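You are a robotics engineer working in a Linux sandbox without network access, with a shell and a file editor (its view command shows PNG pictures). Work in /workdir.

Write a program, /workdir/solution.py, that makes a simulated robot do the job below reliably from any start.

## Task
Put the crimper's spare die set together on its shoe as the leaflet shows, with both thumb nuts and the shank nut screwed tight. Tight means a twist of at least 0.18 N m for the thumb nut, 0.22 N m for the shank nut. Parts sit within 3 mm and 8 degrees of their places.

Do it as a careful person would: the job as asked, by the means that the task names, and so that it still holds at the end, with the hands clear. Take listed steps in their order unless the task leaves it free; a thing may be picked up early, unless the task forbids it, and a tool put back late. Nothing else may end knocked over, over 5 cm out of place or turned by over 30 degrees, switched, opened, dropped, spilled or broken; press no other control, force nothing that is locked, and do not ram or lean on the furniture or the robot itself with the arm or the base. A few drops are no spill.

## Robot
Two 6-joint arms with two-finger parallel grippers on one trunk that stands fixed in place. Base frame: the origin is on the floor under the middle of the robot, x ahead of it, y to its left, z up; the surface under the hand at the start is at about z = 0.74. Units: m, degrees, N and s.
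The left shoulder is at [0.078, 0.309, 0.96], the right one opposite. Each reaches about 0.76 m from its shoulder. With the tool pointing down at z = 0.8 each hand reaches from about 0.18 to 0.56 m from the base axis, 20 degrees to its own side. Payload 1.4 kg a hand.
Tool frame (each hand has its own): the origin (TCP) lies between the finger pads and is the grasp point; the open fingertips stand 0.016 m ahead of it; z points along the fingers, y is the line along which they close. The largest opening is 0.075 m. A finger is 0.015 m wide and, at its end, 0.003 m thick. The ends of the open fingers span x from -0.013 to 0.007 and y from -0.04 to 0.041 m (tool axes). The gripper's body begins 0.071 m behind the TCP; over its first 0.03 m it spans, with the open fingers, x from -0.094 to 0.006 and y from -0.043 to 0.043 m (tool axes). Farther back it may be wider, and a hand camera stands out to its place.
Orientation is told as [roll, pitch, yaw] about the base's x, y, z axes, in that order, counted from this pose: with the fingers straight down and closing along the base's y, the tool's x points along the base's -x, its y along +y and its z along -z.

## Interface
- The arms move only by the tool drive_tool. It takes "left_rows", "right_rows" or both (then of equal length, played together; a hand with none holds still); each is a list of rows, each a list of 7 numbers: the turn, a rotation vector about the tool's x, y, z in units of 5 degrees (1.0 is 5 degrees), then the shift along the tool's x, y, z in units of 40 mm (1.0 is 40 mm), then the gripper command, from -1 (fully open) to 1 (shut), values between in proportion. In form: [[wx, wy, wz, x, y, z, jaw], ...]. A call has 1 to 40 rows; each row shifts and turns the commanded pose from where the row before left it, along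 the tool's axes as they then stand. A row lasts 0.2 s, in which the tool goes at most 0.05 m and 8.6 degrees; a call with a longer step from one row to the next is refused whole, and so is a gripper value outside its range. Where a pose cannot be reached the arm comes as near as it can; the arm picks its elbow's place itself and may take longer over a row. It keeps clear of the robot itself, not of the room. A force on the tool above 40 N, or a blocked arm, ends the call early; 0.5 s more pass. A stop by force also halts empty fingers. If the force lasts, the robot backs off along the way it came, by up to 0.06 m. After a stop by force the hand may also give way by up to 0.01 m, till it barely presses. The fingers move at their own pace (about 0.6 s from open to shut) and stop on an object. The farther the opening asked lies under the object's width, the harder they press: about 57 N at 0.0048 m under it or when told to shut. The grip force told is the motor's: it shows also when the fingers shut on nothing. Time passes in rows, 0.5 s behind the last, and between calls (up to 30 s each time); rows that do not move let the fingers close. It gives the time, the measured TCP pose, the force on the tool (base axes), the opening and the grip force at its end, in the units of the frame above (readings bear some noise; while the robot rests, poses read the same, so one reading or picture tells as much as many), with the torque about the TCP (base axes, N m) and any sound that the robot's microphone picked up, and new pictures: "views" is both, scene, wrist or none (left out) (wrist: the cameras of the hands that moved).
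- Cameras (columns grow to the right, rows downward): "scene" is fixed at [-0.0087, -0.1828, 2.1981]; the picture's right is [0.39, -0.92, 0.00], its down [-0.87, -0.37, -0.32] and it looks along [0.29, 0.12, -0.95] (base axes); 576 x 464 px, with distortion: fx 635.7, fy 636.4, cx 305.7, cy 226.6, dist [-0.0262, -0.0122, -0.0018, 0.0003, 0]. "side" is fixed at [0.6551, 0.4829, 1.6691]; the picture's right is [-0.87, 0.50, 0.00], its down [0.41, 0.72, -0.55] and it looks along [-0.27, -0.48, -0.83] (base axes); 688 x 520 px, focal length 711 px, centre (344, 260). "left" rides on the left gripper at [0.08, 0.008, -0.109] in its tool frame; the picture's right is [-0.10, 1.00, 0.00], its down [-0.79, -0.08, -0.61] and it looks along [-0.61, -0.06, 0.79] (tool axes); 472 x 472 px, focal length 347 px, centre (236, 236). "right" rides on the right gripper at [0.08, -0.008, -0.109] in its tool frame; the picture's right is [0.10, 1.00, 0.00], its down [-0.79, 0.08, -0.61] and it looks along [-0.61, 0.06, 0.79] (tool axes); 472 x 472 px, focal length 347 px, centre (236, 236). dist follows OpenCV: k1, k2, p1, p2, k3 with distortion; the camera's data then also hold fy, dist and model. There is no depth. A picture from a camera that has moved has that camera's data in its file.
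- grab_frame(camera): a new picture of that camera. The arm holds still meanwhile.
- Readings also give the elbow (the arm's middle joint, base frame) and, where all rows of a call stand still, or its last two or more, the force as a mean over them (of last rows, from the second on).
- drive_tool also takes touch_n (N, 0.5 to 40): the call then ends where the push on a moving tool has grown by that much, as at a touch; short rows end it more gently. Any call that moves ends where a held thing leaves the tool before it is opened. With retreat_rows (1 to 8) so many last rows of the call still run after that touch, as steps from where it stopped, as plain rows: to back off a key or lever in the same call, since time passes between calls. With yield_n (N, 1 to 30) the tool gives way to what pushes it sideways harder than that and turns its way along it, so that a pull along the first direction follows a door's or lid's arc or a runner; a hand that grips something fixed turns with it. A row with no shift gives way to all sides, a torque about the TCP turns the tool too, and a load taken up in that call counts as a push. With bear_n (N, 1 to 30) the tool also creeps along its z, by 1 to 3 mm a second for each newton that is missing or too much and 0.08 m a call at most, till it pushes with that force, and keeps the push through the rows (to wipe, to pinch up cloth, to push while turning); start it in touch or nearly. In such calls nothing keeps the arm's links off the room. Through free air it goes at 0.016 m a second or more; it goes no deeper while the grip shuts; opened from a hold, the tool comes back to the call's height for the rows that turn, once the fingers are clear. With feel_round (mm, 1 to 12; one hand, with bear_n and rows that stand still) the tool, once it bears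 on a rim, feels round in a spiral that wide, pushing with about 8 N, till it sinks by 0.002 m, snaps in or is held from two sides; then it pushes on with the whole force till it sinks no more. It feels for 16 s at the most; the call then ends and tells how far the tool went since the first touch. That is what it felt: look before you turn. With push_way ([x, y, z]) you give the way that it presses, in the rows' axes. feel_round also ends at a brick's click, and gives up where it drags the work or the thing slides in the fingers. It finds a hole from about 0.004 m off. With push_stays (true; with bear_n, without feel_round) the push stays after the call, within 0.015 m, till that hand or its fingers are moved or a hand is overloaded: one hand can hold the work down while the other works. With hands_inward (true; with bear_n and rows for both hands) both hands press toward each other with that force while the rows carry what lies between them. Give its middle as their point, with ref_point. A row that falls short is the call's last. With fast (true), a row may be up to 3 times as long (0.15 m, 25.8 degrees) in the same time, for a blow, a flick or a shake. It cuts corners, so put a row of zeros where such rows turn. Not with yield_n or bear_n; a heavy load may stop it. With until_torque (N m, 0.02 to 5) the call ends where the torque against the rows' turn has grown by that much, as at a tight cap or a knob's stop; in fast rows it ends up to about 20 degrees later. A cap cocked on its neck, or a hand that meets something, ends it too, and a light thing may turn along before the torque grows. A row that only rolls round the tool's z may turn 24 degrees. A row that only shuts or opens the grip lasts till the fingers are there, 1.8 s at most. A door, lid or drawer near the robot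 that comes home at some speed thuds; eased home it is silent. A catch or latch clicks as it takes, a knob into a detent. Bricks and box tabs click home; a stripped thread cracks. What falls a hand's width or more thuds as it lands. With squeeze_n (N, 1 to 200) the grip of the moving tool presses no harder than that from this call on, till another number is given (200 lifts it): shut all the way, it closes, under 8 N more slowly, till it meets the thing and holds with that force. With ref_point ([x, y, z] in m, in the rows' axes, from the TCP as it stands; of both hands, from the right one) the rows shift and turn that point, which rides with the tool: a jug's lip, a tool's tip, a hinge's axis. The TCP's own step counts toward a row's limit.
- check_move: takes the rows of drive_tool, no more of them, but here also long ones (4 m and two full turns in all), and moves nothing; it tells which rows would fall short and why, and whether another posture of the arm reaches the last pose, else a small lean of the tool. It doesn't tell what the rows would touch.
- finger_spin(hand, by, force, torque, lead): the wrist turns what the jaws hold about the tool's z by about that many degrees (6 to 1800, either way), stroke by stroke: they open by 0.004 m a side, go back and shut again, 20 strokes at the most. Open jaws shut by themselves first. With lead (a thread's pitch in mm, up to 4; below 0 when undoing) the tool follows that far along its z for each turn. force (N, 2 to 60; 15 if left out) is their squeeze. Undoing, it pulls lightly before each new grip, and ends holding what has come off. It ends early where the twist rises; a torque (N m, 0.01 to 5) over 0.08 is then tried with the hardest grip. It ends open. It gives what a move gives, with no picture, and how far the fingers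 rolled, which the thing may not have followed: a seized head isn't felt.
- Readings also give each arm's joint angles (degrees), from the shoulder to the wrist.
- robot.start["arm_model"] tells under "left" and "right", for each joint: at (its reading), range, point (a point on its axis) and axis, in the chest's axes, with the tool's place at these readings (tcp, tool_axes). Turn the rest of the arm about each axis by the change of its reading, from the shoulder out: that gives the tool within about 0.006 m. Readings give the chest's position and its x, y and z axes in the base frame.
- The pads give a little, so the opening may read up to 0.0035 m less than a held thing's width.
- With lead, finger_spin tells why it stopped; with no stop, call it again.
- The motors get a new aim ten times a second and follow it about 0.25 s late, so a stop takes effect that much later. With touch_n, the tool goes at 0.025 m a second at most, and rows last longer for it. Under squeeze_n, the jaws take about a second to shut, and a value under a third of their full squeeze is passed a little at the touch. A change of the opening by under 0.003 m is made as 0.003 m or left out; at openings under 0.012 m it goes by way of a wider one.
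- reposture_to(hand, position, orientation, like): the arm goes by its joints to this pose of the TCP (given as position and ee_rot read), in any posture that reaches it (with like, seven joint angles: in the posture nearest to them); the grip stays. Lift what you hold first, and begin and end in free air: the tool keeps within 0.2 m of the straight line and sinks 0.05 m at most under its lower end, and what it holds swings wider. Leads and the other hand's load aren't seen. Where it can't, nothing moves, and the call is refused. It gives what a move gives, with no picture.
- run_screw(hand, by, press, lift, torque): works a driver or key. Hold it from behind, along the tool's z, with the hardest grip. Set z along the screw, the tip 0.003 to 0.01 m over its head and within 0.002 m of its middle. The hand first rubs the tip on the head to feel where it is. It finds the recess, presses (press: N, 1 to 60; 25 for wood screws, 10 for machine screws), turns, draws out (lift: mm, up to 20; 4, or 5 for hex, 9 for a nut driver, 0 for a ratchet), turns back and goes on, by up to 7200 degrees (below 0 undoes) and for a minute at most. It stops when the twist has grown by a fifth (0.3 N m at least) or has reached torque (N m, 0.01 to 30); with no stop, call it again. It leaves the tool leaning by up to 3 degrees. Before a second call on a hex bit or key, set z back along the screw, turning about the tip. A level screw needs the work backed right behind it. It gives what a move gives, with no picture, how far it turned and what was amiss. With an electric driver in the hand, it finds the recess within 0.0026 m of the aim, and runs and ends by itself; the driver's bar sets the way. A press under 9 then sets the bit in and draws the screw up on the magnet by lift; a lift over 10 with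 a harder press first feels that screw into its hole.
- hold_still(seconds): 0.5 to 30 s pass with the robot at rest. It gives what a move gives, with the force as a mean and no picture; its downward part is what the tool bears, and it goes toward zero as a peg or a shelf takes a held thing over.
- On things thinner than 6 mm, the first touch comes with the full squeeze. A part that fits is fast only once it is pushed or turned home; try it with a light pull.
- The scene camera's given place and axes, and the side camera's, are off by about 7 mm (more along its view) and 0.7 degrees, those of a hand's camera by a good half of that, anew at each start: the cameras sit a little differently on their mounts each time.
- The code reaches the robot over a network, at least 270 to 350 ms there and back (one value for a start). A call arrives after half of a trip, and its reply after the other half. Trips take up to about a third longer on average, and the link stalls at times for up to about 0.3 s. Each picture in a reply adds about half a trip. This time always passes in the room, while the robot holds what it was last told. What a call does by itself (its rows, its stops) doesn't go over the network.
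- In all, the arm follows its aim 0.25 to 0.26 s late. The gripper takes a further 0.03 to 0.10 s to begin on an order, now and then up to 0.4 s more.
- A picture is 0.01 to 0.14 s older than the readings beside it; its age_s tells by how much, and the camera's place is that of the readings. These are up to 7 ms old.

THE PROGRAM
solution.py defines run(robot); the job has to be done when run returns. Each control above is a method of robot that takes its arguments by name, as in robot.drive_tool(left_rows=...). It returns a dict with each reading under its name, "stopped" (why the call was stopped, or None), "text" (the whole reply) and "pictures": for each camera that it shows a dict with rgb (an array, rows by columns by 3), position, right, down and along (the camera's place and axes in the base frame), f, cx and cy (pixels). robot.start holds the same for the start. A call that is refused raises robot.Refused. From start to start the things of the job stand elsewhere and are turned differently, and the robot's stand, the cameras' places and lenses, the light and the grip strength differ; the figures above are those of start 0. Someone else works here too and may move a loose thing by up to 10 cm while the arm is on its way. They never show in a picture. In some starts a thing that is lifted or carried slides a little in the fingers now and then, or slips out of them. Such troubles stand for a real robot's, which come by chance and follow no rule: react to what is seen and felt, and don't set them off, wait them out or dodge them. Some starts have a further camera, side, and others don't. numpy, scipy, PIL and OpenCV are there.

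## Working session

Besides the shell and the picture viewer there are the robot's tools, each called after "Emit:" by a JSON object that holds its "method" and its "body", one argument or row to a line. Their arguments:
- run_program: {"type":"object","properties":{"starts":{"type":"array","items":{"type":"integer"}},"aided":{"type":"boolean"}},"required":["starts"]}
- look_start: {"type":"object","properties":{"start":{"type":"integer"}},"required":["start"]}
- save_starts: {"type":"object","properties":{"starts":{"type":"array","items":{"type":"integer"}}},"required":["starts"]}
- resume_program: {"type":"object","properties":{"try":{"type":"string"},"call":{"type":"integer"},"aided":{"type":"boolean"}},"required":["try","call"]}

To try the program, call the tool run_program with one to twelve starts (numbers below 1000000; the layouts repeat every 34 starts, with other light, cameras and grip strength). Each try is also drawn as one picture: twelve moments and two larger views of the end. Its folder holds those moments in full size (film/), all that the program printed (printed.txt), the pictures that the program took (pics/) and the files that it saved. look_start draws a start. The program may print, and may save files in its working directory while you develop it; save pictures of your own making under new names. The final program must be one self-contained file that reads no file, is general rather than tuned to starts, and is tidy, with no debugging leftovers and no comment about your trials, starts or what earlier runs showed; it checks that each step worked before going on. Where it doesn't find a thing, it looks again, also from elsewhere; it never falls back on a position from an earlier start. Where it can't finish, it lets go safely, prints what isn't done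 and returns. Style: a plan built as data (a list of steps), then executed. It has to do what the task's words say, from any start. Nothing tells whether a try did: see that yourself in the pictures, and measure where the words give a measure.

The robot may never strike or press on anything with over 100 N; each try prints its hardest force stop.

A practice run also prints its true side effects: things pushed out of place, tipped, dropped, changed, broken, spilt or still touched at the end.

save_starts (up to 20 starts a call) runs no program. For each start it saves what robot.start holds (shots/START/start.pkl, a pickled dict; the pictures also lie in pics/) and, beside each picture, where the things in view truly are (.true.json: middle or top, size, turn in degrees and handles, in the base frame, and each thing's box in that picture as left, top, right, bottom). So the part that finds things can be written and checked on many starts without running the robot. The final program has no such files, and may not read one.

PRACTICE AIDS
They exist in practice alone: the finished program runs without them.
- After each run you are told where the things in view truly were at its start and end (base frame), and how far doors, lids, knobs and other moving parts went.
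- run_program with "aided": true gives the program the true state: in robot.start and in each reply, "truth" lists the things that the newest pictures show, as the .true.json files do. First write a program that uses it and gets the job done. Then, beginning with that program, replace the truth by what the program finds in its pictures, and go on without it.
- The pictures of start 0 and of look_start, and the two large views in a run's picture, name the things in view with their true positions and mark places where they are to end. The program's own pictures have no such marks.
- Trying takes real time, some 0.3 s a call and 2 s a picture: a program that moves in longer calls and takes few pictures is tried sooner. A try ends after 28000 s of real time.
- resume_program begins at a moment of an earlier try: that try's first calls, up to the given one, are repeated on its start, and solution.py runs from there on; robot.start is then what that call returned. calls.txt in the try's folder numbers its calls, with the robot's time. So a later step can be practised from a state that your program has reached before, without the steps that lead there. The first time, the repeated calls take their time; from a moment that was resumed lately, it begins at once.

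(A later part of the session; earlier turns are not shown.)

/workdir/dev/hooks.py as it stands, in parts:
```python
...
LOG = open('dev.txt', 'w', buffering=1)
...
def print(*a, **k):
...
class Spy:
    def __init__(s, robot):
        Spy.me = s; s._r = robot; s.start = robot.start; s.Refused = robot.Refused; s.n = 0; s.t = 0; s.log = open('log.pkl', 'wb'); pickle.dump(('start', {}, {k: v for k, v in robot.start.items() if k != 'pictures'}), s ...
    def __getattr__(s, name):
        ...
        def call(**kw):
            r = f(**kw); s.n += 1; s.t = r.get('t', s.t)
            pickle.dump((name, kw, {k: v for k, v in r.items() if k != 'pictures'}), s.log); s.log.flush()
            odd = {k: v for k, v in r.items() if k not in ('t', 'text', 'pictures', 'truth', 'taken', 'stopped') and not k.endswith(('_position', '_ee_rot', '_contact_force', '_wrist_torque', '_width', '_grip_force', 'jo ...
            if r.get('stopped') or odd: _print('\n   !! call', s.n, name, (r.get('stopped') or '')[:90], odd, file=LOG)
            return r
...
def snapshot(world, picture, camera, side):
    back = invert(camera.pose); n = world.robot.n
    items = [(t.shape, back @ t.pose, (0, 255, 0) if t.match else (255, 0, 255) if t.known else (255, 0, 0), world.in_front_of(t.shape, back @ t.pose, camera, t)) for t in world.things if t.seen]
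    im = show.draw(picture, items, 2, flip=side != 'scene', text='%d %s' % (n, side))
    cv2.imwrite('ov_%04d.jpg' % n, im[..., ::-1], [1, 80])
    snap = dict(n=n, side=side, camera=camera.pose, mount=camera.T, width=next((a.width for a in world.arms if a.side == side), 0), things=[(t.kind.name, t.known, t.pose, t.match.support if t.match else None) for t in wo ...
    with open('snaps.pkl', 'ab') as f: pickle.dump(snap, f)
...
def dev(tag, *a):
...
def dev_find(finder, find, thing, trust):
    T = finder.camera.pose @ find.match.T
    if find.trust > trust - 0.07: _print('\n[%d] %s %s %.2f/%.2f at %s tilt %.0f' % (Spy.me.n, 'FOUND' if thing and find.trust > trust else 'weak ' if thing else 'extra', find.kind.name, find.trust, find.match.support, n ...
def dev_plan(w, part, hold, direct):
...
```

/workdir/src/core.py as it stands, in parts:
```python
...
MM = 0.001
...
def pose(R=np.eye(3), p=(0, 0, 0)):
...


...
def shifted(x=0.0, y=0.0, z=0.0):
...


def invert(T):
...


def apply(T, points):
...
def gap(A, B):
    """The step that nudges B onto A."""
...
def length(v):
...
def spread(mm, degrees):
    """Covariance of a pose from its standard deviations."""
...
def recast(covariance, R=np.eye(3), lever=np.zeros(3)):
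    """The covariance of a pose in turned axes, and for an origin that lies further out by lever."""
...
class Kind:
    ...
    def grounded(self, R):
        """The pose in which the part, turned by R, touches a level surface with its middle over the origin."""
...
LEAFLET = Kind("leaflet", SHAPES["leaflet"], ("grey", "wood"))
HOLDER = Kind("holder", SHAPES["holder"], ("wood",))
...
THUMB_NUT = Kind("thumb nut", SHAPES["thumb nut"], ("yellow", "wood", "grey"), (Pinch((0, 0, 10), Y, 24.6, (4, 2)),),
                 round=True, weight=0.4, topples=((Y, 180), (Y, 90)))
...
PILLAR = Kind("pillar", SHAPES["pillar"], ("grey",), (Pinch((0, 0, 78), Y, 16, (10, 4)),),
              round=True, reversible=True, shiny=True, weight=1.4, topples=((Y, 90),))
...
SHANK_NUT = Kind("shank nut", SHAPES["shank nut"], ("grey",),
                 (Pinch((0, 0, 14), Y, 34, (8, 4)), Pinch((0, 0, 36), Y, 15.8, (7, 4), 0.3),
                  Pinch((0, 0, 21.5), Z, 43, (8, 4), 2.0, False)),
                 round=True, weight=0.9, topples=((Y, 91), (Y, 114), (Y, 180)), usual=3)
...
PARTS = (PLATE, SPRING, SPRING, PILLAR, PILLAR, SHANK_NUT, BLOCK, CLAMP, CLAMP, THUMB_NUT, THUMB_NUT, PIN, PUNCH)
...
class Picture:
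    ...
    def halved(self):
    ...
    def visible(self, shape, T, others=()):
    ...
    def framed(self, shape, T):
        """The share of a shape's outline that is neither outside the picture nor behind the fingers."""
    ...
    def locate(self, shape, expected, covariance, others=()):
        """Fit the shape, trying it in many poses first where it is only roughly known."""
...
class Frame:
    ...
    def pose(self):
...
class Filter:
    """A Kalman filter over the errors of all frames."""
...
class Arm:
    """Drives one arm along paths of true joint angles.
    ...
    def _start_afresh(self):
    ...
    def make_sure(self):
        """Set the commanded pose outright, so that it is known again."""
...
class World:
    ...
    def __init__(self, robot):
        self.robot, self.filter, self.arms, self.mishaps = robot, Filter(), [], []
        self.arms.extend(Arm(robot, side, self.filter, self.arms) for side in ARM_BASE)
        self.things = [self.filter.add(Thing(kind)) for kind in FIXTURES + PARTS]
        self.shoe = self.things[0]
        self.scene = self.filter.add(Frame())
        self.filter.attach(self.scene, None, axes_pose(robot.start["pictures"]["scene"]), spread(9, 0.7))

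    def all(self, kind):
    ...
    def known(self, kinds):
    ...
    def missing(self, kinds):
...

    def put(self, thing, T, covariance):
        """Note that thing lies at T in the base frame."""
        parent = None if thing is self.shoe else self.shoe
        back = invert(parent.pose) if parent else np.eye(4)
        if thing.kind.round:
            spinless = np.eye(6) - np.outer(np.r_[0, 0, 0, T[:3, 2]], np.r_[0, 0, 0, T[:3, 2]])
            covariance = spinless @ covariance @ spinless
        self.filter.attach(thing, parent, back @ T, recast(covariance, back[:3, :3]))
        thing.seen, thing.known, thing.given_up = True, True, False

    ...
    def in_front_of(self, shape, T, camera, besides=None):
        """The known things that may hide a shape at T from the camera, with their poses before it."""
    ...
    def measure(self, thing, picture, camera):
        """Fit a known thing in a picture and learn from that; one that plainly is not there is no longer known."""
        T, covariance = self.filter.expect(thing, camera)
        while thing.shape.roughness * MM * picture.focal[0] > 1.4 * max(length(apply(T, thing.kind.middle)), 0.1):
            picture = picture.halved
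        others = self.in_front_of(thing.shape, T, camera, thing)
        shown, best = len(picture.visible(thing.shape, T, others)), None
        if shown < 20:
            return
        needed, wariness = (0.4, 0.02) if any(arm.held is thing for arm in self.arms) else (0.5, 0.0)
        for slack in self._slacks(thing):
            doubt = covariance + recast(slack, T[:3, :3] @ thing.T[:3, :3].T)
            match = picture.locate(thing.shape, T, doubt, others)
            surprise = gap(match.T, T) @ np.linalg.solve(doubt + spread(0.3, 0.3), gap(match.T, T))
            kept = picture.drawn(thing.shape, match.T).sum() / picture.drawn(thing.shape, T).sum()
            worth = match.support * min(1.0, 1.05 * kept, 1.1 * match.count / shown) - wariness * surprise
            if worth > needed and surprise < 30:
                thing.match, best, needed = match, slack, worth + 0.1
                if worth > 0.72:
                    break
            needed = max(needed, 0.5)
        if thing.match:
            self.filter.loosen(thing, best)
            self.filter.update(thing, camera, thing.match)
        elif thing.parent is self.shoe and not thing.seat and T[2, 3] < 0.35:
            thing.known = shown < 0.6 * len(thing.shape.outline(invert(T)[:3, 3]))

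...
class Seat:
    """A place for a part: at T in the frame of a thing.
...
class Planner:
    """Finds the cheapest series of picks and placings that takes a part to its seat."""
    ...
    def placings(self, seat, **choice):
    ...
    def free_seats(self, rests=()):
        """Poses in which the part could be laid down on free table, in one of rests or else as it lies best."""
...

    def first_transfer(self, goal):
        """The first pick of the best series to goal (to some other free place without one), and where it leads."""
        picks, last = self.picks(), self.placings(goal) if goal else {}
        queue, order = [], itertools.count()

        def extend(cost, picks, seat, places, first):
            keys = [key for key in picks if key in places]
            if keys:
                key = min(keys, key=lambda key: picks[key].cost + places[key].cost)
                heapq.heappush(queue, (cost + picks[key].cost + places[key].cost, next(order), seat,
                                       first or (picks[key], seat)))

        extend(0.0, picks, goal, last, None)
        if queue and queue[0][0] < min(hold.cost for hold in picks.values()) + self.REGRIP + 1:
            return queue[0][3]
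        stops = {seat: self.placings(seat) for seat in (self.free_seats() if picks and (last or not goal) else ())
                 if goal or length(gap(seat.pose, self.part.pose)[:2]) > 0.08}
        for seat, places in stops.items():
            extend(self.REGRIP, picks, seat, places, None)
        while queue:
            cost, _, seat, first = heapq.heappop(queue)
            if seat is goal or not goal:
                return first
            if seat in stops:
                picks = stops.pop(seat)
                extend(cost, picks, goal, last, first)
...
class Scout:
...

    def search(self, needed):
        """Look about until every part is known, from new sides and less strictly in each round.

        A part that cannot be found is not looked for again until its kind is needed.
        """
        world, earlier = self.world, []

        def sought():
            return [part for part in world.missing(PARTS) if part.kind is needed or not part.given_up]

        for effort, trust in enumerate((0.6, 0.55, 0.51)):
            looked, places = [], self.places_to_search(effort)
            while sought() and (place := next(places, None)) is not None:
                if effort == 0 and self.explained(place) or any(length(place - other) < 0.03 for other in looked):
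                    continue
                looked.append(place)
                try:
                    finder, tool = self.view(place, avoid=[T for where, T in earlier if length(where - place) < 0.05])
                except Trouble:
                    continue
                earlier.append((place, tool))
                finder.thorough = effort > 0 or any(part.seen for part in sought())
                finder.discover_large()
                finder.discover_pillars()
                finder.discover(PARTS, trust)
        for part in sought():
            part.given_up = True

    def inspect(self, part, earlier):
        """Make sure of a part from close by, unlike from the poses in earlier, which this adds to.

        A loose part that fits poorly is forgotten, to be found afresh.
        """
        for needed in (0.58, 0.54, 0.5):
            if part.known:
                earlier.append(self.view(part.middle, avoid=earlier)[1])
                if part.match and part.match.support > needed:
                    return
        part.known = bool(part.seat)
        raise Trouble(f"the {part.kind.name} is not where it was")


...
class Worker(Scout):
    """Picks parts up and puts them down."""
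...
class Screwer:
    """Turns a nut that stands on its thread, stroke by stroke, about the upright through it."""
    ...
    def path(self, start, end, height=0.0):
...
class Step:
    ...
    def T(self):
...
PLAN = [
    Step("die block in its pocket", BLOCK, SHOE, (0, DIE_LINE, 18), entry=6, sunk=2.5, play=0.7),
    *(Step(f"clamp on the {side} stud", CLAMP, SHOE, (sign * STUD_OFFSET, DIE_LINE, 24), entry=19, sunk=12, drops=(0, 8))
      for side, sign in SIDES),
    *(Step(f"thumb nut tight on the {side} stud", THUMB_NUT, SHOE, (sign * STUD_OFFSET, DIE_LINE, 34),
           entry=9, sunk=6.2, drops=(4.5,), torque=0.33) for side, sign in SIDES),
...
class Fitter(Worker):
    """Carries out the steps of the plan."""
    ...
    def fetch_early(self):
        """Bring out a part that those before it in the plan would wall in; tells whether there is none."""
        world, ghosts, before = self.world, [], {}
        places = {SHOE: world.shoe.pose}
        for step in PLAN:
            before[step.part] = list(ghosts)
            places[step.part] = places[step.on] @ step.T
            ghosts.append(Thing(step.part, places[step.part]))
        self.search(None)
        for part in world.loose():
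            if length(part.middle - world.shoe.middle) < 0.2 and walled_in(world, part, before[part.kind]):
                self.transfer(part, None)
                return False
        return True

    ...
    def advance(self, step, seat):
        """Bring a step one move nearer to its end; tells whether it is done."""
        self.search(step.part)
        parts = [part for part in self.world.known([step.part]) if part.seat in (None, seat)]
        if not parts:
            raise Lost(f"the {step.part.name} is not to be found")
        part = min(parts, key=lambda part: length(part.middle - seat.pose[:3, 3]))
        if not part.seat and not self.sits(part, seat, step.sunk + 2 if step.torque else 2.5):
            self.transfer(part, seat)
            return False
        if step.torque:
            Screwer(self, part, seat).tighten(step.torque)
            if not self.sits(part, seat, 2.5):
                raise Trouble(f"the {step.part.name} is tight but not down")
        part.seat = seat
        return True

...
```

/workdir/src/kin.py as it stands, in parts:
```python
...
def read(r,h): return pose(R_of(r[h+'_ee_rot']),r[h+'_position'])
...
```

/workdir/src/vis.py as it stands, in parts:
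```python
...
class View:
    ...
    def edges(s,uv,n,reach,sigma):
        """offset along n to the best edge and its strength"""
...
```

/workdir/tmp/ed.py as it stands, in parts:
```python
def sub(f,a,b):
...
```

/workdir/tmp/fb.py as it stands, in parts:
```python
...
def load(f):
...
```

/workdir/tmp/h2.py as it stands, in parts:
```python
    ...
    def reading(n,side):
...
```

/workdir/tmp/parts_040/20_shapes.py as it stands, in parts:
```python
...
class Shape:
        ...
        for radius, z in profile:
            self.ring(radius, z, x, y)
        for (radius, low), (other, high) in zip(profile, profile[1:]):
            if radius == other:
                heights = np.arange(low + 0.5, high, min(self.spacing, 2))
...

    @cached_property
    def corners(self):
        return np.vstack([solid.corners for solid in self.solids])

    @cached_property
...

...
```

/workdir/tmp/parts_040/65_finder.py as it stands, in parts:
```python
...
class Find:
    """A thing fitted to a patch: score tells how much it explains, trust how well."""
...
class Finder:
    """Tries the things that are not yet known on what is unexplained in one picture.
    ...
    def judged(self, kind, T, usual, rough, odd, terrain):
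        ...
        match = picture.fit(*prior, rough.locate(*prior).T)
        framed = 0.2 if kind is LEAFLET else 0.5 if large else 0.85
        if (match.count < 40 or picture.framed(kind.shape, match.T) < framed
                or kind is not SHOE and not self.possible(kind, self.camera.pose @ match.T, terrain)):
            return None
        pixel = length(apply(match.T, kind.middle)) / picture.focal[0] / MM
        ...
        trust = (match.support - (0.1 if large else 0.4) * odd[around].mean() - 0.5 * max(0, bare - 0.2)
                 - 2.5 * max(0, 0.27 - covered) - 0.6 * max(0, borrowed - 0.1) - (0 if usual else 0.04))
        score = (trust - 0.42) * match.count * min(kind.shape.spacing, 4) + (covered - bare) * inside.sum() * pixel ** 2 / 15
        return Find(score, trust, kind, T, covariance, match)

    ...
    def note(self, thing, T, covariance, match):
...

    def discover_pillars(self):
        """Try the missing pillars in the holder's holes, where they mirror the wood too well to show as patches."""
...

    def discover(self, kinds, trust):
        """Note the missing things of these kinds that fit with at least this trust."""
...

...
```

```bash
cd /workdir && python - <<'EOF'
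import sys; sys.path.insert(0,'tmp')
from ed import sub
s=open('parts/65_finder.py').read()
a=s.index('    def discover_pillars(self):'); b=s.index('    def discover(self, kinds, trust):')
s=s[:a]+'''    def discover_at(self, kind, T):
        """Try a missing part just where it is likely to be; there it need not show as a patch."""
        world, back, doubt = self.world, invert(self.camera.pose), spread((3, 3, 2), 0.4)
        middle, U = apply(T, kind.middle), back @ T
        if world.missing([kind]) and U[2, 3] < 0.4 and all(length(other.middle - middle) > 0.015 for other in world.known([kind])):
            match = self.picture.suited(kind.shape, U).locate(kind.shape, U, recast(doubt, back[:3, :3]),
                                                              world.in_front_of(kind.shape, U, self.camera))
            if match.count > 70 and match.support - world.disbelief(kind, middle) > 0.62:
                dev_find(self, Find(0, match.support, kind, T, doubt, match), True, 0)
                self.note(world.missing([kind])[0], T, doubt, match)

'''+s[b:]
open('parts/65_finder.py','w').write(s)
sub('65','''        framed = 0.2 if kind is LEAFLET else 0.5 if large else 0.85
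        if (match.count < 40 or picture.framed(kind.shape, match.T) < framed
''','''        framed = 0.2 if kind is LEAFLET else 0.5 if large else 0.85
        shown = 0 if large else 0.6 * len(picture.visible(kind.shape, match.T))
        if (match.count < max(40, shown) or picture.framed(kind.shape, match.T) < framed
''')
sub('65','''- (0 if usual else 0.04))
''','''- (0 if usual else 0.04)
                 - self.world.disbelief(kind, apply(self.camera.pose @ match.T, kind.middle)))
''')
sub('60','''        while thing.shape.roughness * MM * picture.focal[0] > 1.4 * max(length(apply(T, thing.kind.middle)), 0.1):
            picture = picture.halved
        others = self.in_front_of(thing.shape, T, camera, thing)
''','''        picture, others = picture.suited(thing.shape, T), self.in_front_of(thing.shape, T, camera, thing)
''')
sub('30','''    @cached_property
    def tint(self):''','''    def suited(self, shape, T):
        """This picture, made so coarse that the knurls or coils of a shape at T do not pass for its edges."""
        distance = max(length(apply(T, shape.corners.mean(axis=0))), 0.1)
        return self.halved.suited(shape, T) if shape.roughness * MM * self.focal[0] > 1.4 * distance else self

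    @cached_property
    def tint(self):''')
sub('60','self.robot, self.filter, self.arms, self.mishaps = robot, Filter(), [], []','self.robot, self.filter, self.arms, self.mishaps, self.phantoms = robot, Filter(), [], [], []')
sub('60','''    def put(self, thing, T, covariance):''','''    def disbelief(self, kind, middle):
        """What is taken off a find where such finds have not stood a closer look before."""
        return 0.05 * sum(other is kind and length(place - middle) < 0.015 for other, place in self.phantoms)

    def put(self, thing, T, covariance):''')
sub('78','''    def search(self, needed):
        """Look about''','''    def likely_poses(self, needed, seat):
        """Where missing parts were, the holder's holes for pillars, and the seat for one that slipped over it."""
        world = self.world
        yield from [(part.kind, part.pose) for part in world.missing(PARTS) if part.seen]
        for holder, x, y in itertools.product(world.known([HOLDER]), (-45, 45), (-40, 40)):
            yield PILLAR, holder.pose @ shifted(x * MM, y * MM, 8 * MM)
        if seat:
            yield needed, seat.pose

    def search(self, needed=None, seat=None):
        """Look about''')
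sub('78','''                finder.discover_pillars()
''','''                for kind, T in self.likely_poses(needed, seat):
                    finder.discover_at(kind, T)
''')
sub('78','''        part.known = bool(part.seat)
''','''        part.known = bool(part.seat)
        self.world.phantoms.append((part.kind, part.middle))
''')
sub('90','self.search(None)','self.search()')
sub('90','self.search(step.part)','self.search(step.part, seat)')
sub('70','''        stops = {seat: self.placings(seat) for seat in (self.free_seats() if picks and (last or not goal) else ())
                 if goal or length(gap(seat.pose, self.part.pose)[:2]) > 0.08}
''','''        stops = self.stops(picks, 0.0 if goal else 0.08) if picks and (last or not goal) else {}
''')
sub('70','''    def first_transfer(self, goal):''','''    def stops(self, picks, away):
        """The holds at free seats, away from the part; if no pick suits any, also with the part lying as it does now."""
        stops = {}
        for rests in ((), [self.kind.grounded(self.part.pose[:3, :3])]):
            if not any(key in places for key in picks for places in stops.values()):
                stops |= {seat: self.placings(seat) for seat in self.free_seats(rests)
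                          if length(gap(seat.pose, self.part.pose)[:2]) >= away}
        return stops

    def first_transfer(self, goal):''')
EOF
grep -n "roughness\|clarity" parts/20_shapes.py | head -20
cat > dev/drops.py <<'EOF'
# ---- injected slips, no screwing
import os
LUCK = np.random.default_rng(int(os.getcwd().split('start')[-1]) if 'start' in os.getcwd() else 0)
FUSE, DROPPED = [None], {}
_grasp = Worker.grasp
def grasp(self, arm, part, pinch):
    _grasp(self, arm, part, pinch)
    FUSE[0] = int(LUCK.integers(4, 36)) if LUCK.random() < (0.12 if DROPPED.get(part) else 0.5) else None
Worker.grasp = grasp
_attempt = Arm.attempt
def attempt(self, rows, **options):
    if not self.held or FUSE[0] is None or any(row[6] < 0.99 for row in rows): return _attempt(self, rows, **options)
    if FUSE[0] >= len(rows) or FUSE[0] > 36:
        FUSE[0] -= len(rows); return _attempt(self, rows, **options)
    k, FUSE[0] = FUSE[0], None; DROPPED[self.held] = True
    wide = float(1 - 2 * min(self.width + 0.008, 0.075) / 0.075)
    rows = rows[:k] + [row[:6] + [wide] for row in (rows[k:] + [[0.0] * 7] * 2)[:2]] + [[0.0] * 6 + [wide], [0.0] * 6 + [1.0], [0.0] * 7]
    rows[-1][6] = 1.0
    _attempt(self, rows)
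    for arm in self.pair: arm.note(self.reply); arm._start_afresh()
    self.make_sure()
    dev('\n[%d] t=%d DROP' % (Spy.me.n, Spy.me.t), self.held.kind.name, str(np.round(self.held.middle, 3)), 'width', self.width / MM)
    return 'the held thing was let fall'
Arm.attempt = attempt
Screwer.__init__ = Screwer.tighten = lambda *a: None
_sits = Fitter.sits
Fitter.sits = lambda self, part, seat, above: _sits(self, part, seat, max(above, seat.sunk + 2) if part.kind in (THUMB_NUT, SHANK_NUT) else above)
EOF
python - <<'EOF'
s=open('/workdir/dev/hooks.py').read()
s=s.replace("held=[t.parent not in (None, world.shoe) for t in world.things])","held=[t.parent not in (None, world.shoe) for t in world.things], seen=[t.seen for t in world.things], joints=[(a.joints.terms.copy(), a.joints.reading.copy()) for a in world.arms])")
s=s.replace("r = f(**kw); s.n += 1;","r = f(**kw); s.n += 1; s.truth = r.get('truth', getattr(s, 'truth', None)) if name == 'grab_frame' else getattr(s, 'truth', None);")
s=s.replace("Spy.me = s; s._r = robot;","Spy.me = s; s.truth = None; s._r = robot;")
s=s.replace("np.degrees(np.arccos(np.clip(T[2, 2], -1, 1)))), end=' ', file=LOG)","np.degrees(np.arccos(np.clip(T[2, 2], -1, 1)))), end=' ', file=LOG)")
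s+='''
_discover_at = Finder.discover_at
def discover_at_and_draw(self, kind, T):
    before = [t.known for t in self.world.things]; _discover_at(self, kind, T)
    if before != [t.known for t in self.world.things]:
        dev('(at)'); snapshot(self.world, self.picture, self.camera, next((a.side for a in self.world.arms if a.camera is self.camera), 'scene'))
Finder.discover_at = discover_at_and_draw
'''
open('/workdir/dev/hooks.py','w').write(s)
EOF
python build.py dev/hooks.py dev/drops.py; cat > tmp/w234.py <<'EOF'
import os; os.environ['OMP_NUM_THREADS']=os.environ['OPENBLAS_NUM_THREADS']='1'
import sys; sys.path.insert(0,'/workdir/src')
from harness import *
S=runs.load('040_234')
for n in [895]:
    s=S[n]; w=world(234,s)
    for t,seated in zip(w.things,s['seated']): t.seat=seated or None
    part=w.all(SHANK_NUT)[0]; step=PLAN[-1]
    seat=Seat(w.all(step.on)[0], step.T, step.entry, step.sunk, step.drops, step.play)
    P=Planner(w,part); t=time.time()
    h,se=P.first_transfer(seat); print('  ok',h.cost,se is seat,np.round(se.pose[:3,3],3),np.round(se.pose[:3,2],2),time.time()-t)
EOF
timeout 400 python tmp/w234.py
```

```text
39:    Clarity is the share of the edges that can be expected to show, roughness how far the true ones stray from them.
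42:    def __init__(self, spacing, clarity=1.0, roughness=0.0):
43:        self.spacing, self.clarity, self.roughness = spacing, clarity, roughness
207:    "spring": Shape(1.5, roughness=1.5).lathe((12.8, 2), (12.8, 43)).ring(9, 2).ring(9, 43),
  ok 3.7695283032149702 False [0.363 0.029 0.764] [ 0.02  0.91 -0.41] 86.91098690032959
```

Emit:
{"method": "run_program", "body": {
  "starts": [306,307,308,309,310,311,312,313,314,315],
  "aided": true
}}

```text
start 306: the program ran to its end; ended at 1015 s after 351 calls; force stops 0; side effects: none; picture: runs/041_start306/film.png
truly, at the start (base frame, m): die block middle [0.33, -0.025, 0.751], turned -141.0 degrees; die clamp middle [0.293, -0.155, 0.745], turned 105.0 degrees; guide pillar middle [0.374, 0.202, 0.794], turned -85.0 degrees; die spring middle [0.651, 0.164, 0.762], turned 100.0 degrees; die clamp middle [0.252, -0.231, 0.745], turned -107.0 degrees; guide pillar middle [0.381, 0.112, 0.794], turned -85.0 degrees; die spring middle [0.455, 0.067, 0.762], turned 119.0 degrees; strip stop pin middle [0.434, 0.267, 0.753], turned 73.0 degrees; punch plate middle [0.528, -0.388, 0.763], turned 100.0 degrees; curling punch middle [0.255, -0.007, 0.763], turned -169.0 degrees; thumb nut middle [0.351, -0.1, 0.747], turned -93.0 degrees; thumb nut middle [0.386, -0.542, 0.747], turned 0.0 degrees; shank nut middle [0.254, -0.44, 0.757], turned -132.0 degrees; die parts board middle [0.372, -0.345, 0.744], turned -90.0 degrees; plate rest middle [0.529, -0.329, 0.747], turned -86.0 degrees; pin holder middle [0.338, 0.154, 0.754], turned -85.0 degrees
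truly, at the end (base frame, m): die block middle [0.437, -0.08, 0.769], turned -90.0 degrees; die clamp middle [0.438, -0.048, 0.769], turned 89.0 degrees; guide pillar middle [0.374, 0.202, 0.794], turned -85.0 degrees; die spring middle [0.651, 0.164, 0.762], turned 100.0 degrees; die clamp middle [0.437, -0.11, 0.769], turned -90.0 degrees; guide pillar middle [0.381, 0.112, 0.794], turned -85.0 degrees; die spring middle [0.455, 0.067, 0.762], turned 119.0 degrees; strip stop pin middle [0.41, -0.061, 0.771], turned -31.0 degrees; punch plate middle [0.528, -0.388, 0.763], turned 100.0 degrees; curling punch middle [0.255, -0.007, 0.763], turned -169.0 degrees; thumb nut middle [0.437, -0.049, 0.787], turned 162.0 degrees; thumb nut middle [0.437, -0.111, 0.787], turned 115.0 degrees; shank nut middle [0.254, -0.44, 0.757], turned -132.0 degrees; die parts board middle [0.372, -0.345, 0.744], turned -90.0 degrees
[48] die block in its pocket: the right arm stopped: the held thing was let fall
[68] die block in its pocket: the right arm stopped: stopped in row 4 (right hand): the held thing left the tool; the commanded pose is now the measured one
[213] thumb nut tight on the right stud: the right arm stopped: the held thing was let fall
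[247] thumb nut tight on the right stud: the right arm stopped: the held thing was let fall
[280] stop pin in the front hole: the left arm stopped: the held thing was let fall
[288] stop pin in the front hole: no way to take the stop pin to its place
[294] stop pin in the front hole: no way to take the stop pin to its place
[300] stop pin in the front hole: no way to take the stop pin to its place
[306] stop pin in the front hole: no way to take the stop pin to its place
[312] stop pin in the front hole: no way to take the stop pin to its place
[318] stop pin in the front hole: no way to take the stop pin to its place
[324] stop pin in the front hole: no way to take the stop pin to its place
[330] stop pin in the front hole: no way to take the stop pin to its place
[336] stop pin in the front hole: no way to take the stop pin to its place
[342] stop pin in the front hole: no way to take the stop pin to its place
[348] stop pin in the front hole: no way to take the stop pin to its place
[348] Stopped, because no way to take the stop pin to its place.  Not done: stop pin in the front hole; pillar in the left hole; pillar in the right hole; spring over the left pillar; spring over the right pillar; punch plate on the pillars; punch through the boss; shank nut tight on the boss.
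cpu 490

start 307: the program ran to its end; ended at 2506 s after 703 calls; force stops 0; side effects: none; picture: runs/041_start307/film.png
truly, at the start (base frame, m): die block middle [0.408, -0.36, 0.751], turned 138.0 degrees; die clamp middle [0.252, -0.157, 0.745], turned 3.0 degrees; guide pillar middle [0.49, 0.362, 0.794], turned -82.0 degrees; die spring middle [0.504, 0.094, 0.762], turned -118.0 degrees; die clamp middle [0.436, -0.186, 0.753], turned 109.0 degrees; guide pillar middle [0.503, 0.273, 0.794], turned -82.0 degrees; die spring middle [0.247, 0.114, 0.762], turned 81.0 degrees; strip stop pin middle [0.491, 0.006, 0.753], turned -15.0 degrees; punch plate middle [0.317, -0.01, 0.754], turned 140.0 degrees; curling punch middle [0.365, 0.441, 0.763], turned -167.0 degrees; thumb nut middle [0.318, 0.133, 0.747], turned -153.0 degrees; thumb nut middle [0.365, -0.202, 0.755], turned -43.0 degrees; shank nut middle [0.289, -0.16, 0.757], turned -178.0 degrees; die parts board middle [0.381, -0.178, 0.744], turned -90.0 degrees; pin holder middle [0.457, 0.312, 0.754], turned -82.0 degrees; plate rest middle [0.517, -0.195, 0.747], turned -90.0 degrees
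truly, at the end (base frame, m): 
[182] thumb nut tight on the left stud: the left arm stopped: the held thing was let fall
[209] thumb nut tight on the left stud: the left arm stopped: stopped in row 6 (left hand): the held thing left the tool; the commanded pose is now the measured one
[227] thumb nut tight on the left stud: the thumb nut is not where it was
[254] thumb nut tight on the left stud: the thumb nut is not where it was
[292] thumb nut tight on the left stud: the thumb nut is not where it was
[553] thumb nut tight on the right stud: the thumb nut is not where it was
[700] Stopped, because the thumb nut is not to be found.  Not done: thumb nut tight on the right stud; stop pin in the front hole; pillar in the left hole; pillar in the right hole; spring over the left pillar; spring over the right pillar; punch plate on the pillars; punch through the boss; shank nut tight on the boss.
cpu 1354

start 308: the program ran to its end; ended at 1914 s after 784 calls; force stops 0; side effects: none; picture: runs/041_start308/film.png
truly, at the start (base frame, m): die block middle [0.41, -0.247, 0.751], turned 178.0 degrees; die clamp middle [0.674, 0.091, 0.745], turned 154.0 degrees; guide pillar middle [0.675, 0.269, 0.794], turned -95.0 degrees; die spring middle [0.425, 0.346, 0.762], turned 29.0 degrees; die clamp middle [0.422, -0.44, 0.745], turned -97.0 degrees; guide pillar middle [0.667, 0.18, 0.794], turned -95.0 degrees; die spring middle [0.441, 0.166, 0.762], turned -1.0 degrees; strip stop pin middle [0.562, 0.35, 0.753], turned -54.0 degrees; punch plate middle [0.691, -0.053, 0.75], turned -85.0 degrees; curling punch middle [0.436, 0.059, 0.763], turned 64.0 degrees; thumb nut middle [0.584, -0.316, 0.755], turned 16.0 degrees; thumb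 nut middle [0.652, -0.182, 0.747], turned -100.0 degrees; shank nut middle [0.554, -0.452, 0.757], turned 35.0 degrees; die parts board middle [0.53, -0.302, 0.744], turned -92.0 degrees; plate rest middle [0.667, -0.295, 0.747], turned -90.0 degrees
truly, at the end (base frame, m): die block middle [0.587, -0.03, 0.769], turned 90.0 degrees; die clamp middle [0.587, 0.001, 0.769], turned 89.0 degrees; guide pillar middle [0.588, -0.107, 0.79], turned -101.0 degrees; die spring middle [0.588, -0.107, 0.786], turned 167.0 degrees; die clamp middle [0.586, -0.062, 0.769], turned 90.0 degrees; guide pillar middle [0.588, 0.045, 0.79], turned -102.0 degrees; die spring middle [0.588, 0.045, 0.786], turned 44.0 degrees; strip stop pin middle [0.55, -0.03, 0.764], turned 72.0 degrees; punch plate middle [0.588, -0.032, 0.819], turned -90.0 degrees; curling punch middle [0.589, -0.032, 0.815], turned -78.0 degrees; thumb nut middle [0.587, -0.061, 0.787], turned 56.0 degrees; thumb nut middle [0.587, 0.001, 0.787], turned -57.0 degrees; shank nut middle [0.588, -0.032, 0.848], turned 173.0 degrees
[140] clamp on the right stud: the right arm stopped: stopped in row 5 (right hand): the held thing left the tool; the commanded pose is now the measured one
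[163] clamp on the right stud: the right arm stopped: the held thing was let fall
[272] stop pin in the front hole: the left arm stopped: the held thing was let fall
[446] spring over the left pillar: the left arm stopped: the held thing was let fall
[497] spring over the right pillar: the right arm stopped: stopped in row 5 (right hand): the held thing left the tool; the commanded pose is now the measured one
[570] punch plate on the pillars: the punch plate is not between the fingers
[592] punch plate on the pillars: the punch plate is not between the fingers
[622] punch plate on the pillars: the right arm stopped: the held thing was let fall
[647] punch through the boss: the right arm stopped: the held thing was let fall
[742] shank nut tight on the boss: the right arm stopped: the held thing was let fall
cpu 711

start 309: the program ran to its end; ended at 3689 s after 1013 calls; force stops 0; side effects: none; picture: runs/041_start309/film.png
truly, at the start (base frame, m): die block middle [0.347, -0.258, 0.751], turned 4.0 degrees; die clamp middle [0.536, -0.143, 0.753], turned -137.0 degrees; guide pillar middle [0.589, 0.288, 0.794], turned -86.0 degrees; die spring middle [0.469, 0.369, 0.762], turned -127.0 degrees; die clamp middle [0.456, -0.209, 0.753], turned 66.0 degrees; guide pillar middle [0.595, 0.198, 0.794], turned -86.0 degrees; die spring middle [0.338, 0.262, 0.762], turned 93.0 degrees; strip stop pin middle [0.396, 0.159, 0.753], turned -113.0 degrees; punch plate middle [0.617, -0.239, 0.764], turned -90.0 degrees; curling punch middle [0.439, 0.087, 0.763], turned 91.0 degrees; thumb nut middle [0.74, -0.256, 0.747], turned 115.0 degrees; thumb nut middle [0.36, -0.041, 0.747], turned -10.0 degrees; shank nut middle [0.397, -0.356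, 0.757], turned -39.0 degrees; die parts board middle [0.482, -0.245, 0.744], turned -84.0 degrees; pin holder middle [0.552, 0.24, 0.754], turned -86.0 degrees; plate rest middle [0.617, -0.239, 0.747], turned -90.0 degrees
truly, at the end (base frame, m): die block middle [0.537, 0.021, 0.769], turned 90.0 degrees; die clamp middle [0.536, 0.052, 0.769], turned -90.0 degrees; guide pillar middle [0.531, -0.103, 0.766], turned 52.0 degrees; die spring middle [0.605, -0.016, 0.753], turned 35.0 degrees; die clamp middle [0.536, -0.01, 0.769], turned 87.0 degrees; guide pillar middle [0.537, 0.095, 0.79], turned -101.0 degrees; strip stop pin middle [0.5, 0.02, 0.764], turned -100.0 degrees; punch plate middle [0.537, 0.019, 0.81], turned -90.0 degrees; curling punch middle [0.439, 0.087, 0.763], turned 91.0 degrees; thumb nut middle [0.537, -0.011, 0.787], turned -152.0 degrees; thumb nut middle [0.537, 0.051, 0.787], turned -23.0 degrees; shank nut middle [0.397, -0.356, 0.757], turned -39.0 degrees
[54] die block in its pocket: the right arm stopped: the held thing was let fall
[137] clamp on the right stud: the right arm stopped: the held thing was let fall
[219] thumb nut tight on the right stud: the right arm stopped: the held thing was let fall
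[228] thumb nut tight on the right stud: the thumb nut is not where it was
[261] thumb nut tight on the right stud: the right arm stopped: the held thing was let fall
[441] pillar in the right hole: the pillar does not go in
[472] pillar in the right hole: the right arm stopped: the held thing was let fall
[560] spring over the left pillar: the left arm stopped: the held thing was let fall
[676] spring over the right pillar: the left arm stopped: the held thing was let fall
[809] punch plate on the pillars: the punch plate is not where it was
[847] punch plate on the pillars: the punch plate is not where it was
[1010] Stopped, because the punch plate is not to be found.  Not done: punch plate on the pillars; punch through the boss; shank nut tight on the boss.
cpu 2128

start 310: the program ran to its end; ended at 1742 s after 569 calls; force stops 0; side effects: none; picture: runs/041_start310/film.png
truly, at the start (base frame, m): die block middle [0.533, -0.477, 0.751], turned 67.0 degrees; die clamp middle [0.362, 0.004, 0.745], turned 143.0 degrees; guide pillar middle [0.589, 0.27, 0.794], turned -94.0 degrees; die spring middle [0.618, 0.107, 0.762], turned -113.0 degrees; die clamp middle [0.355, -0.383, 0.745], turned -17.0 degrees; guide pillar middle [0.583, 0.18, 0.794], turned -94.0 degrees; die spring middle [0.417, 0.018, 0.762], turned -116.0 degrees; strip stop pin middle [0.659, 0.298, 0.753], turned -19.0 degrees; punch plate middle [0.445, -0.152, 0.756], turned 0.0 degrees; curling punch middle [0.43, 0.174, 0.763], turned -154.0 degrees; thumb nut middle [0.48, -0.358, 0.755], turned -57.0 degrees; thumb nut middle [0.448, -0.437, 0.747], turned -69.0 degrees; shank nut middle [0.354, -0.283, 0.756], turned -152.0 degrees; die parts board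 middle [0.472, -0.295, 0.744], turned -90.0 degrees; plate rest middle [0.617, -0.295, 0.747], turned -90.0 degrees; pin holder middle [0.546, 0.228, 0.754], turned -94.0 degrees
truly, at the end (base frame, m): die block middle [0.537, -0.03, 0.769], turned 90.0 degrees; die clamp middle [0.538, 0.001, 0.769], turned -90.0 degrees; guide pillar middle [0.537, -0.106, 0.789], turned -135.0 degrees; die spring middle [0.641, 0.034, 0.753], turned -65.0 degrees; die clamp middle [0.537, -0.061, 0.769], turned -90.0 degrees; guide pillar middle [0.537, 0.046, 0.789], turned 151.0 degrees; die spring middle [0.376, 0.012, 0.762], turned -118.0 degrees; strip stop pin middle [0.5, -0.03, 0.764], turned -31.0 degrees; punch plate middle [0.445, -0.152, 0.756], turned 0.0 degrees; curling punch middle [0.43, 0.174, 0.763], turned -154.0 degrees; thumb nut middle [0.537, 0.001, 0.787], turned -12.0 degrees; thumb nut middle [0.537, -0.061, 0.787], turned -134.0 degrees; shank nut middle [0.354, -0.283, 0.756], turned -152.0 degrees
[98] clamp on the right stud: the clamp is not where it was
[183] thumb nut tight on the right stud: the right arm stopped: the held thing was let fall
[271] pillar in the left hole: the left arm stopped: the held thing was let fall
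[299] pillar in the left hole: the left arm stopped: the held thing was let fall
[325] pillar in the left hole: the right arm stopped: stopped in row 21 (right hand): the held thing left the tool; the commanded pose is now the measured one
[443] spring over the left pillar: the left arm stopped: the held thing was let fall
[466] spring over the left pillar: no way to take the spring to its place
[476] spring over the left pillar: no way to take the spring to its place
[486] spring over the left pillar: no way to take the spring to its place
[496] spring over the left pillar: no way to take the spring to its place
[506] spring over the left pillar: no way to take the spring to its place
[516] spring over the left pillar: no way to take the spring to its place
[526] spring over the left pillar: no way to take the spring to its place
[536] spring over the left pillar: no way to take the spring to its place
[546] spring over the left pillar: no way to take the spring to its place
[556] spring over the left pillar: no way to take the spring to its place
[566] spring over the left pillar: no way to take the spring to its place
[566] Stopped, because no way to take the spring to its place.  Not done: spring over the left pillar; spring over the right pillar; punch plate on the pillars; punch through the boss; shank nut tight on the boss.
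cpu 721

start 311: the program ran to its end; ended at 1405 s after 524 calls; force stops 0; side effects: none; picture: runs/041_start311/film.png
truly, at the start (base frame, m): die block middle [0.512, -0.22, 0.759], turned -19.0 degrees; die clamp middle [0.439, 0.044, 0.745], turned 96.0 degrees; guide pillar middle [0.589, 0.392, 0.794], turned -80.0 degrees; die spring middle [0.501, 0.138, 0.762], turned 82.0 degrees; die clamp middle [0.395, -0.138, 0.75], turned 95.0 degrees; guide pillar middle [0.605, 0.304, 0.794], turned -80.0 degrees; die spring middle [0.446, 0.416, 0.762], turned -10.0 degrees; strip stop pin middle [0.681, 0.42, 0.753], turned 146.0 degrees; punch plate middle [0.69, -0.332, 0.76], turned -62.0 degrees; curling punch middle [0.427, 0.177, 0.763], turned 99.0 degrees; thumb nut middle [0.414, -0.321, 0.747], turned 165.0 degrees; thumb nut middle [0.716, -0.087, 0.747], turned 178.0 degrees; shank nut middle [0.492, -0.342, 0.757], turned 135.0 degrees; pin holder middle [0.558, 0.341, 0.754], turned -80.0 degrees; die parts board middle [0.48, -0.175, 0.744], turned -86.0 degrees
truly, at the end (base frame, m): die block middle [0.587, 0.07, 0.769], turned 90.0 degrees; die clamp middle [0.587, 0.101, 0.769], turned 90.0 degrees; guide pillar middle [0.589, 0.392, 0.794], turned -80.0 degrees; die spring middle [0.501, 0.138, 0.762], turned 82.0 degrees; die clamp middle [0.587, 0.038, 0.769], turned -90.0 degrees; guide pillar middle [0.605, 0.304, 0.794], turned -80.0 degrees; die spring middle [0.446, 0.416, 0.762], turned -10.0 degrees; strip stop pin middle [0.681, 0.42, 0.753], turned 146.0 degrees; punch plate middle [0.69, -0.332, 0.76], turned -62.0 degrees; curling punch middle [0.427, 0.177, 0.763], turned 99.0 degrees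; thumb nut middle [0.415, -0.253, 0.755], turned -91.0 degrees; thumb nut middle [0.587, 0.101, 0.787], turned -161.0 degrees; shank nut middle [0.492, -0.342, 0.757], turned 135.0 degrees
[52] die block in its pocket: the right arm stopped: the held thing was let fall
[215] clamp on the right stud: the left arm stopped: the held thing was let fall
[237] clamp on the right stud: the left arm stopped: the held thing was let fall
[358] thumb nut tight on the right stud: the right arm stopped: the held thing was let fall
[365] thumb nut tight on the right stud: the thumb nut is not where it was
[377] thumb nut tight on the right stud: the thumb nut is not where it was
[521] Stopped, because the thumb nut is not to be found.  Not done: thumb nut tight on the right stud; stop pin in the front hole; pillar in the left hole; pillar in the right hole; spring over the left pillar; spring over the right pillar; punch plate on the pillars; punch through the boss; shank nut tight on the boss.
cpu 604

start 312: the program ran to its end; ended at 1593 s after 532 calls; force stops 0; side effects: none; picture: runs/041_start312/film.png
truly, at the start (base frame, m): die block middle [0.522, -0.073, 0.759], turned 115.0 degrees; die clamp middle [0.423, 0.103, 0.745], turned 47.0 degrees; guide pillar middle [0.577, 0.381, 0.794], turned -104.0 degrees; die spring middle [0.36, 0.346, 0.762], turned 3.0 degrees; die clamp middle [0.351, -0.257, 0.745], turned 177.0 degrees; guide pillar middle [0.556, 0.293, 0.794], turned -104.0 degrees; die spring middle [0.357, 0.219, 0.762], turned 40.0 degrees; strip stop pin middle [0.41, 0.293, 0.753], turned -172.0 degrees; punch plate middle [0.62, -0.325, 0.761], turned 103.0 degrees; curling punch middle [0.676, 0.366, 0.763],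 turned -139.0 degrees; thumb nut middle [0.446, 0.013, 0.747], turned 44.0 degrees; thumb nut middle [0.462, -0.381, 0.747], turned -42.0 degrees; shank nut middle [0.326, -0.181, 0.757], turned 24.0 degrees; pin holder middle [0.528, 0.346, 0.754], turned -104.0 degrees; die parts board middle [0.472, -0.195, 0.744], turned -90.0 degrees
truly, at the end (base frame, m): 
[95] clamp on the left stud: the left arm stopped: stopped in row 5 (left hand): the held thing left the tool; the commanded pose is now the measured one
[125] clamp on the left stud: the left arm stopped: the held thing was let fall
[176] clamp on the right stud: the left arm stopped: the held thing was let fall
[298] stop pin in the front hole: the left arm stopped: the held thing was let fall
[359] pillar in the left hole: the left arm stopped: the held thing was let fall
[377] pillar in the left hole: the pillar is not where it was
[436] pillar in the right hole: the left arm stopped: the held thing was let fall
[469] pillar in the right hole: no way to take the pillar to its place
[475] pillar in the right hole: no way to take the pillar to its place
[481] pillar in the right hole: no way to take the pillar to its place
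[487] pillar in the right hole: no way to take the pillar to its place
[493] pillar in the right hole: no way to take the pillar to its place
[499] pillar in the right hole: no way to take the pillar to its place
[505] pillar in the right hole: no way to take the pillar to its place
[511] pillar in the right hole: no way to take the pillar to its place
[517] pillar in the right hole: no way to take the pillar to its place
[523] pillar in the right hole: no way to take the pillar to its place
[529] pillar in the right hole: no way to take the pillar to its place
[529] Stopped, because no way to take the pillar to its place.  Not done: pillar in the right hole; spring over the left pillar; spring over the right pillar; punch plate on the pillars; punch through the boss; shank nut tight on the boss.
cpu 721

start 313: the program ran to its end; ended at 1858 s after 737 calls; force stops 0; side effects: none; picture: runs/041_start313/film.png
truly, at the start (base frame, m): die block middle [0.298, -0.362, 0.757], turned 107.0 degrees; die clamp middle [0.306, 0.054, 0.745], turned -42.0 degrees; guide pillar middle [0.449, 0.331, 0.794], turned -89.0 degrees; die spring middle [0.239, 0.234, 0.762], turned -80.0 degrees; die clamp middle [0.269, -0.1, 0.745], turned 12.0 degrees; guide pillar middle [0.45, 0.241, 0.794], turned -89.0 degrees; die spring middle [0.336, 0.432, 0.762], turned -126.0 degrees; strip stop pin middle [0.433, 0.19, 0.753], turned -68.0 degrees; punch plate middle [0.606, -0.291, 0.759], turned 3.0 degrees; curling punch middle [0.547, 0.334, 0.763], turned 71.0 degrees; thumb nut middle [0.326, -0.041, 0.747], turned -43.0 degrees; thumb nut middle [0.333, -0.307, 0.755], turned -143.0 degrees; shank nut middle [0.275, -0.22, 0.765], turned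 -126.0 degrees; pin holder middle [0.409, 0.286, 0.754], turned -89.0 degrees; die parts board middle [0.336, -0.248, 0.744], turned -97.0 degrees; leaflet middle [0.625, 0.065, 0.873], turned -88.0 degrees
truly, at the end (base frame, m): die block middle [0.437, 0.02, 0.769], turned 90.0 degrees; die clamp middle [0.436, 0.051, 0.769], turned -90.0 degrees; guide pillar middle [0.437, -0.056, 0.789], turned -124.0 degrees; die spring middle [0.437, 0.097, 0.786], turned -152.0 degrees; guide pillar middle [0.437, 0.096, 0.789], turned -91.0 degrees; die spring middle [0.437, -0.056, 0.786], turned 67.0 degrees; strip stop pin middle [0.4, 0.02, 0.764], turned 111.0 degrees; punch plate middle [0.437, 0.02, 0.819], turned 90.0 degrees; curling punch middle [0.436, 0.02, 0.815], turned 167.0 degrees; thumb nut middle [0.437, 0.051, 0.787], turned -13.0 degrees; thumb nut middle [0.437, -0.011, 0.787], turned 151.0 degrees; shank nut middle [0.437, 0.02, 0.848], turned 144.0 degrees
[85] clamp on the left stud: the left arm stopped: the held thing was let fall
[209] thumb nut tight on the right stud: the right arm stopped: the held thing was let fall
[246] thumb nut tight on the right stud: the right arm stopped: the held thing was let fall
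[314] stop pin in the front hole: the stop pin is not where it was
[362] stop pin in the front hole: the right arm stopped: the held thing was let fall
[490] spring over the left pillar: the right arm stopped: the held thing was let fall
[586] punch through the boss: the left arm stopped: the held thing was let fall
[723] shank nut tight on the boss: the right arm stopped: the held thing was let fall
[725] shank nut tight on the boss: the right arm stopped: stopped in row 8 (right hand): the held thing left the tool; the commanded pose is now the measured one
cpu 758

start 314: the program ran to its end; ended at 1045 s after 307 calls; force stops 0; side effects: none; picture: runs/041_start314/film.png
truly, at the start (base frame, m): die block middle [0.284, -0.272, 0.757], turned 111.0 degrees; die clamp middle [0.28, -0.152, 0.745], turned -160.0 degrees; guide pillar middle [0.536, 0.275, 0.794], turned -87.0 degrees; die spring middle [0.514, 0.04, 0.762], turned 20.0 degrees; die clamp middle [0.398, -0.497, 0.745], turned 40.0 degrees; guide pillar middle [0.541, 0.185, 0.794], turned -87.0 degrees; die spring middle [0.34, -0.004, 0.762], turned 127.0 degrees; strip stop pin middle [0.502, -0.005, 0.747], turned -76.0 degrees; punch plate middle [0.518, -0.185, 0.757], turned -102.0 degrees; curling punch middle [0.43, 0.175, 0.763], turned -173.0 degrees; thumb nut middle [0.567, -0.447, 0.747], turned 8.0 degrees; thumb nut middle [0.278, -0.425, 0.747], turned 117.0 degrees; shank nut middle [0.35, -0.113, 0.757], turned -100.0 degrees; die parts board middle [0.372, -0.345, 0.744], turned -90.0 degrees; pin holder middle [0.499, 0.227, 0.754], turned -87.0 degrees; plate rest middle [0.535, -0.322, 0.747], turned -89.0 degrees
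truly, at the end (base frame, m): die block middle [0.437, -0.08, 0.769], turned 90.0 degrees; die clamp middle [0.437, -0.049, 0.769], turned -89.0 degrees; guide pillar middle [0.536, 0.275, 0.794], turned -87.0 degrees; die spring middle [0.514, 0.04, 0.762], turned 20.0 degrees; die clamp middle [0.437, -0.111, 0.769], turned 90.0 degrees; guide pillar middle [0.541, 0.185, 0.794], turned -87.0 degrees; die spring middle [0.34, -0.004, 0.762], turned 127.0 degrees; strip stop pin middle [0.502, -0.005, 0.747], turned -76.0 degrees; punch plate middle [0.517, -0.185, 0.757], turned -102.0 degrees; curling punch middle [0.43, 0.175, 0.763], turned -173.0 degrees; thumb nut middle [0.562, -0.238, 0.747], turned 107.0 degrees; thumb nut middle [0.437, -0.049, 0.787], turned -155.0 degrees; shank nut middle [0.35, -0.113, 0.757], turned -100.0 degrees; die parts board middle [0.372, -0.345, 0.744], turned -90.0 degrees
[42] die block in its pocket: the die block is not where it was
[197] thumb nut tight on the right stud: the right arm stopped: the held thing was let fall
[210] thumb nut tight on the right stud: no way to take the thumb nut to its place
[218] thumb nut tight on the right stud: no way to take the thumb nut to its place
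[226] thumb nut tight on the right stud: no way to take the thumb nut to its place
[240] thumb nut tight on the right stud: no way to take the thumb nut to its place
[248] thumb nut tight on the right stud: no way to take the thumb nut to its place
[258] thumb nut tight on the right stud: no way to take the thumb nut to its place
[266] thumb nut tight on the right stud: no way to take the thumb nut to its place
[276] thumb nut tight on the right stud: no way to take the thumb nut to its place
[286] thumb nut tight on the right stud: no way to take the thumb nut to its place
[296] thumb nut tight on the right stud: no way to take the thumb nut to its place
[304] thumb nut tight on the right stud: no way to take the thumb nut to its place
[304] Stopped, because no way to take the thumb nut to its place.  Not done: thumb nut tight on the right stud; stop pin in the front hole; pillar in the left hole; pillar in the right hole; spring over the left pillar; spring over the right pillar; punch plate on the pillars; punch through the boss; shank nut tight on the boss.
cpu 618

start 315: the program ran to its end; ended at 1541 s after 447 calls; force stops 0; side effects: none; picture: runs/041_start315/film.png
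truly, at the start (base frame, m): die block middle [0.318, -0.113, 0.751], turned 106.0 degrees; die clamp middle [0.303, -0.376, 0.745], turned -120.0 degrees; guide pillar middle [0.532, 0.278, 0.794], turned -59.0 degrees; die spring middle [0.421, 0.006, 0.762], turned -23.0 degrees; die clamp middle [0.412, -0.183, 0.745], turned -162.0 degrees; guide pillar middle [0.578, 0.2, 0.794], turned -59.0 degrees; die spring middle [0.354, -0.015, 0.762], turned 38.0 degrees; strip stop pin middle [0.317, 0.232, 0.753], turned -139.0 degrees; punch plate middle [0.598, -0.429, 0.758], turned 35.0 degrees; curling punch middle [0.472, 0.095, 0.763], turned -149.0 degrees; thumb nut middle [0.575, -0.08, 0.747], turned 59.0 degrees; thumb nut middle [0.299, -0.481, 0.747], turned 20.0 degrees; shank nut middle [0.445, -0.496, 0.757], turned 7.0 degrees; die parts board middle [0.422, -0.345, 0.744], turned -90.0 degrees; plate rest middle [0.561, -0.366, 0.747], turned -86.0 degrees; pin holder middle [0.521, 0.219, 0.754], turned -59.0 degrees
truly, at the end (base frame, m): die block middle [0.487, -0.08, 0.769], turned 90.0 degrees; die clamp middle [0.486, -0.111, 0.769], turned -90.0 degrees; guide pillar middle [0.532, 0.278, 0.794], turned -59.0 degrees; die spring middle [0.421, 0.006, 0.762], turned -23.0 degrees; die clamp middle [0.486, -0.048, 0.769], turned -91.0 degrees; guide pillar middle [0.578, 0.2, 0.794], turned -59.0 degrees; die spring middle [0.354, -0.015, 0.762], turned 38.0 degrees; strip stop pin middle [0.317, 0.232, 0.753], turned -139.0 degrees; punch plate middle [0.598, -0.429, 0.758], turned 35.0 degrees; curling punch middle [0.472, 0.095, 0.763], turned -149.0 degrees; thumb nut middle [0.487, -0.049, 0.787], turned 134.0 degrees; thumb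 nut middle [0.519, -0.172, 0.771], turned -96.0 degrees; shank nut middle [0.445, -0.496, 0.757], turned 7.0 degrees; die parts board middle [0.422, -0.345, 0.744], turned -90.0 degrees
[110] clamp on the right stud: the right arm stopped: the held thing was let fall
[197] thumb nut tight on the right stud: the right arm stopped: the held thing was let fall
[241] thumb nut tight on the right stud: the thumb nut is not where it was
[273] thumb nut tight on the right stud: the thumb nut is not where it was
[305] thumb nut tight on the right stud: the thumb nut is not where it was
[444] Stopped, because the thumb nut is not to be found.  Not done: thumb nut tight on the right stud; stop pin in the front hole; pillar in the left hole; pillar in the right hole; spring over the left pillar; spring over the right pillar; punch plate on the pillars; punch through the boss; shank nut tight on the boss.
cpu 735
```

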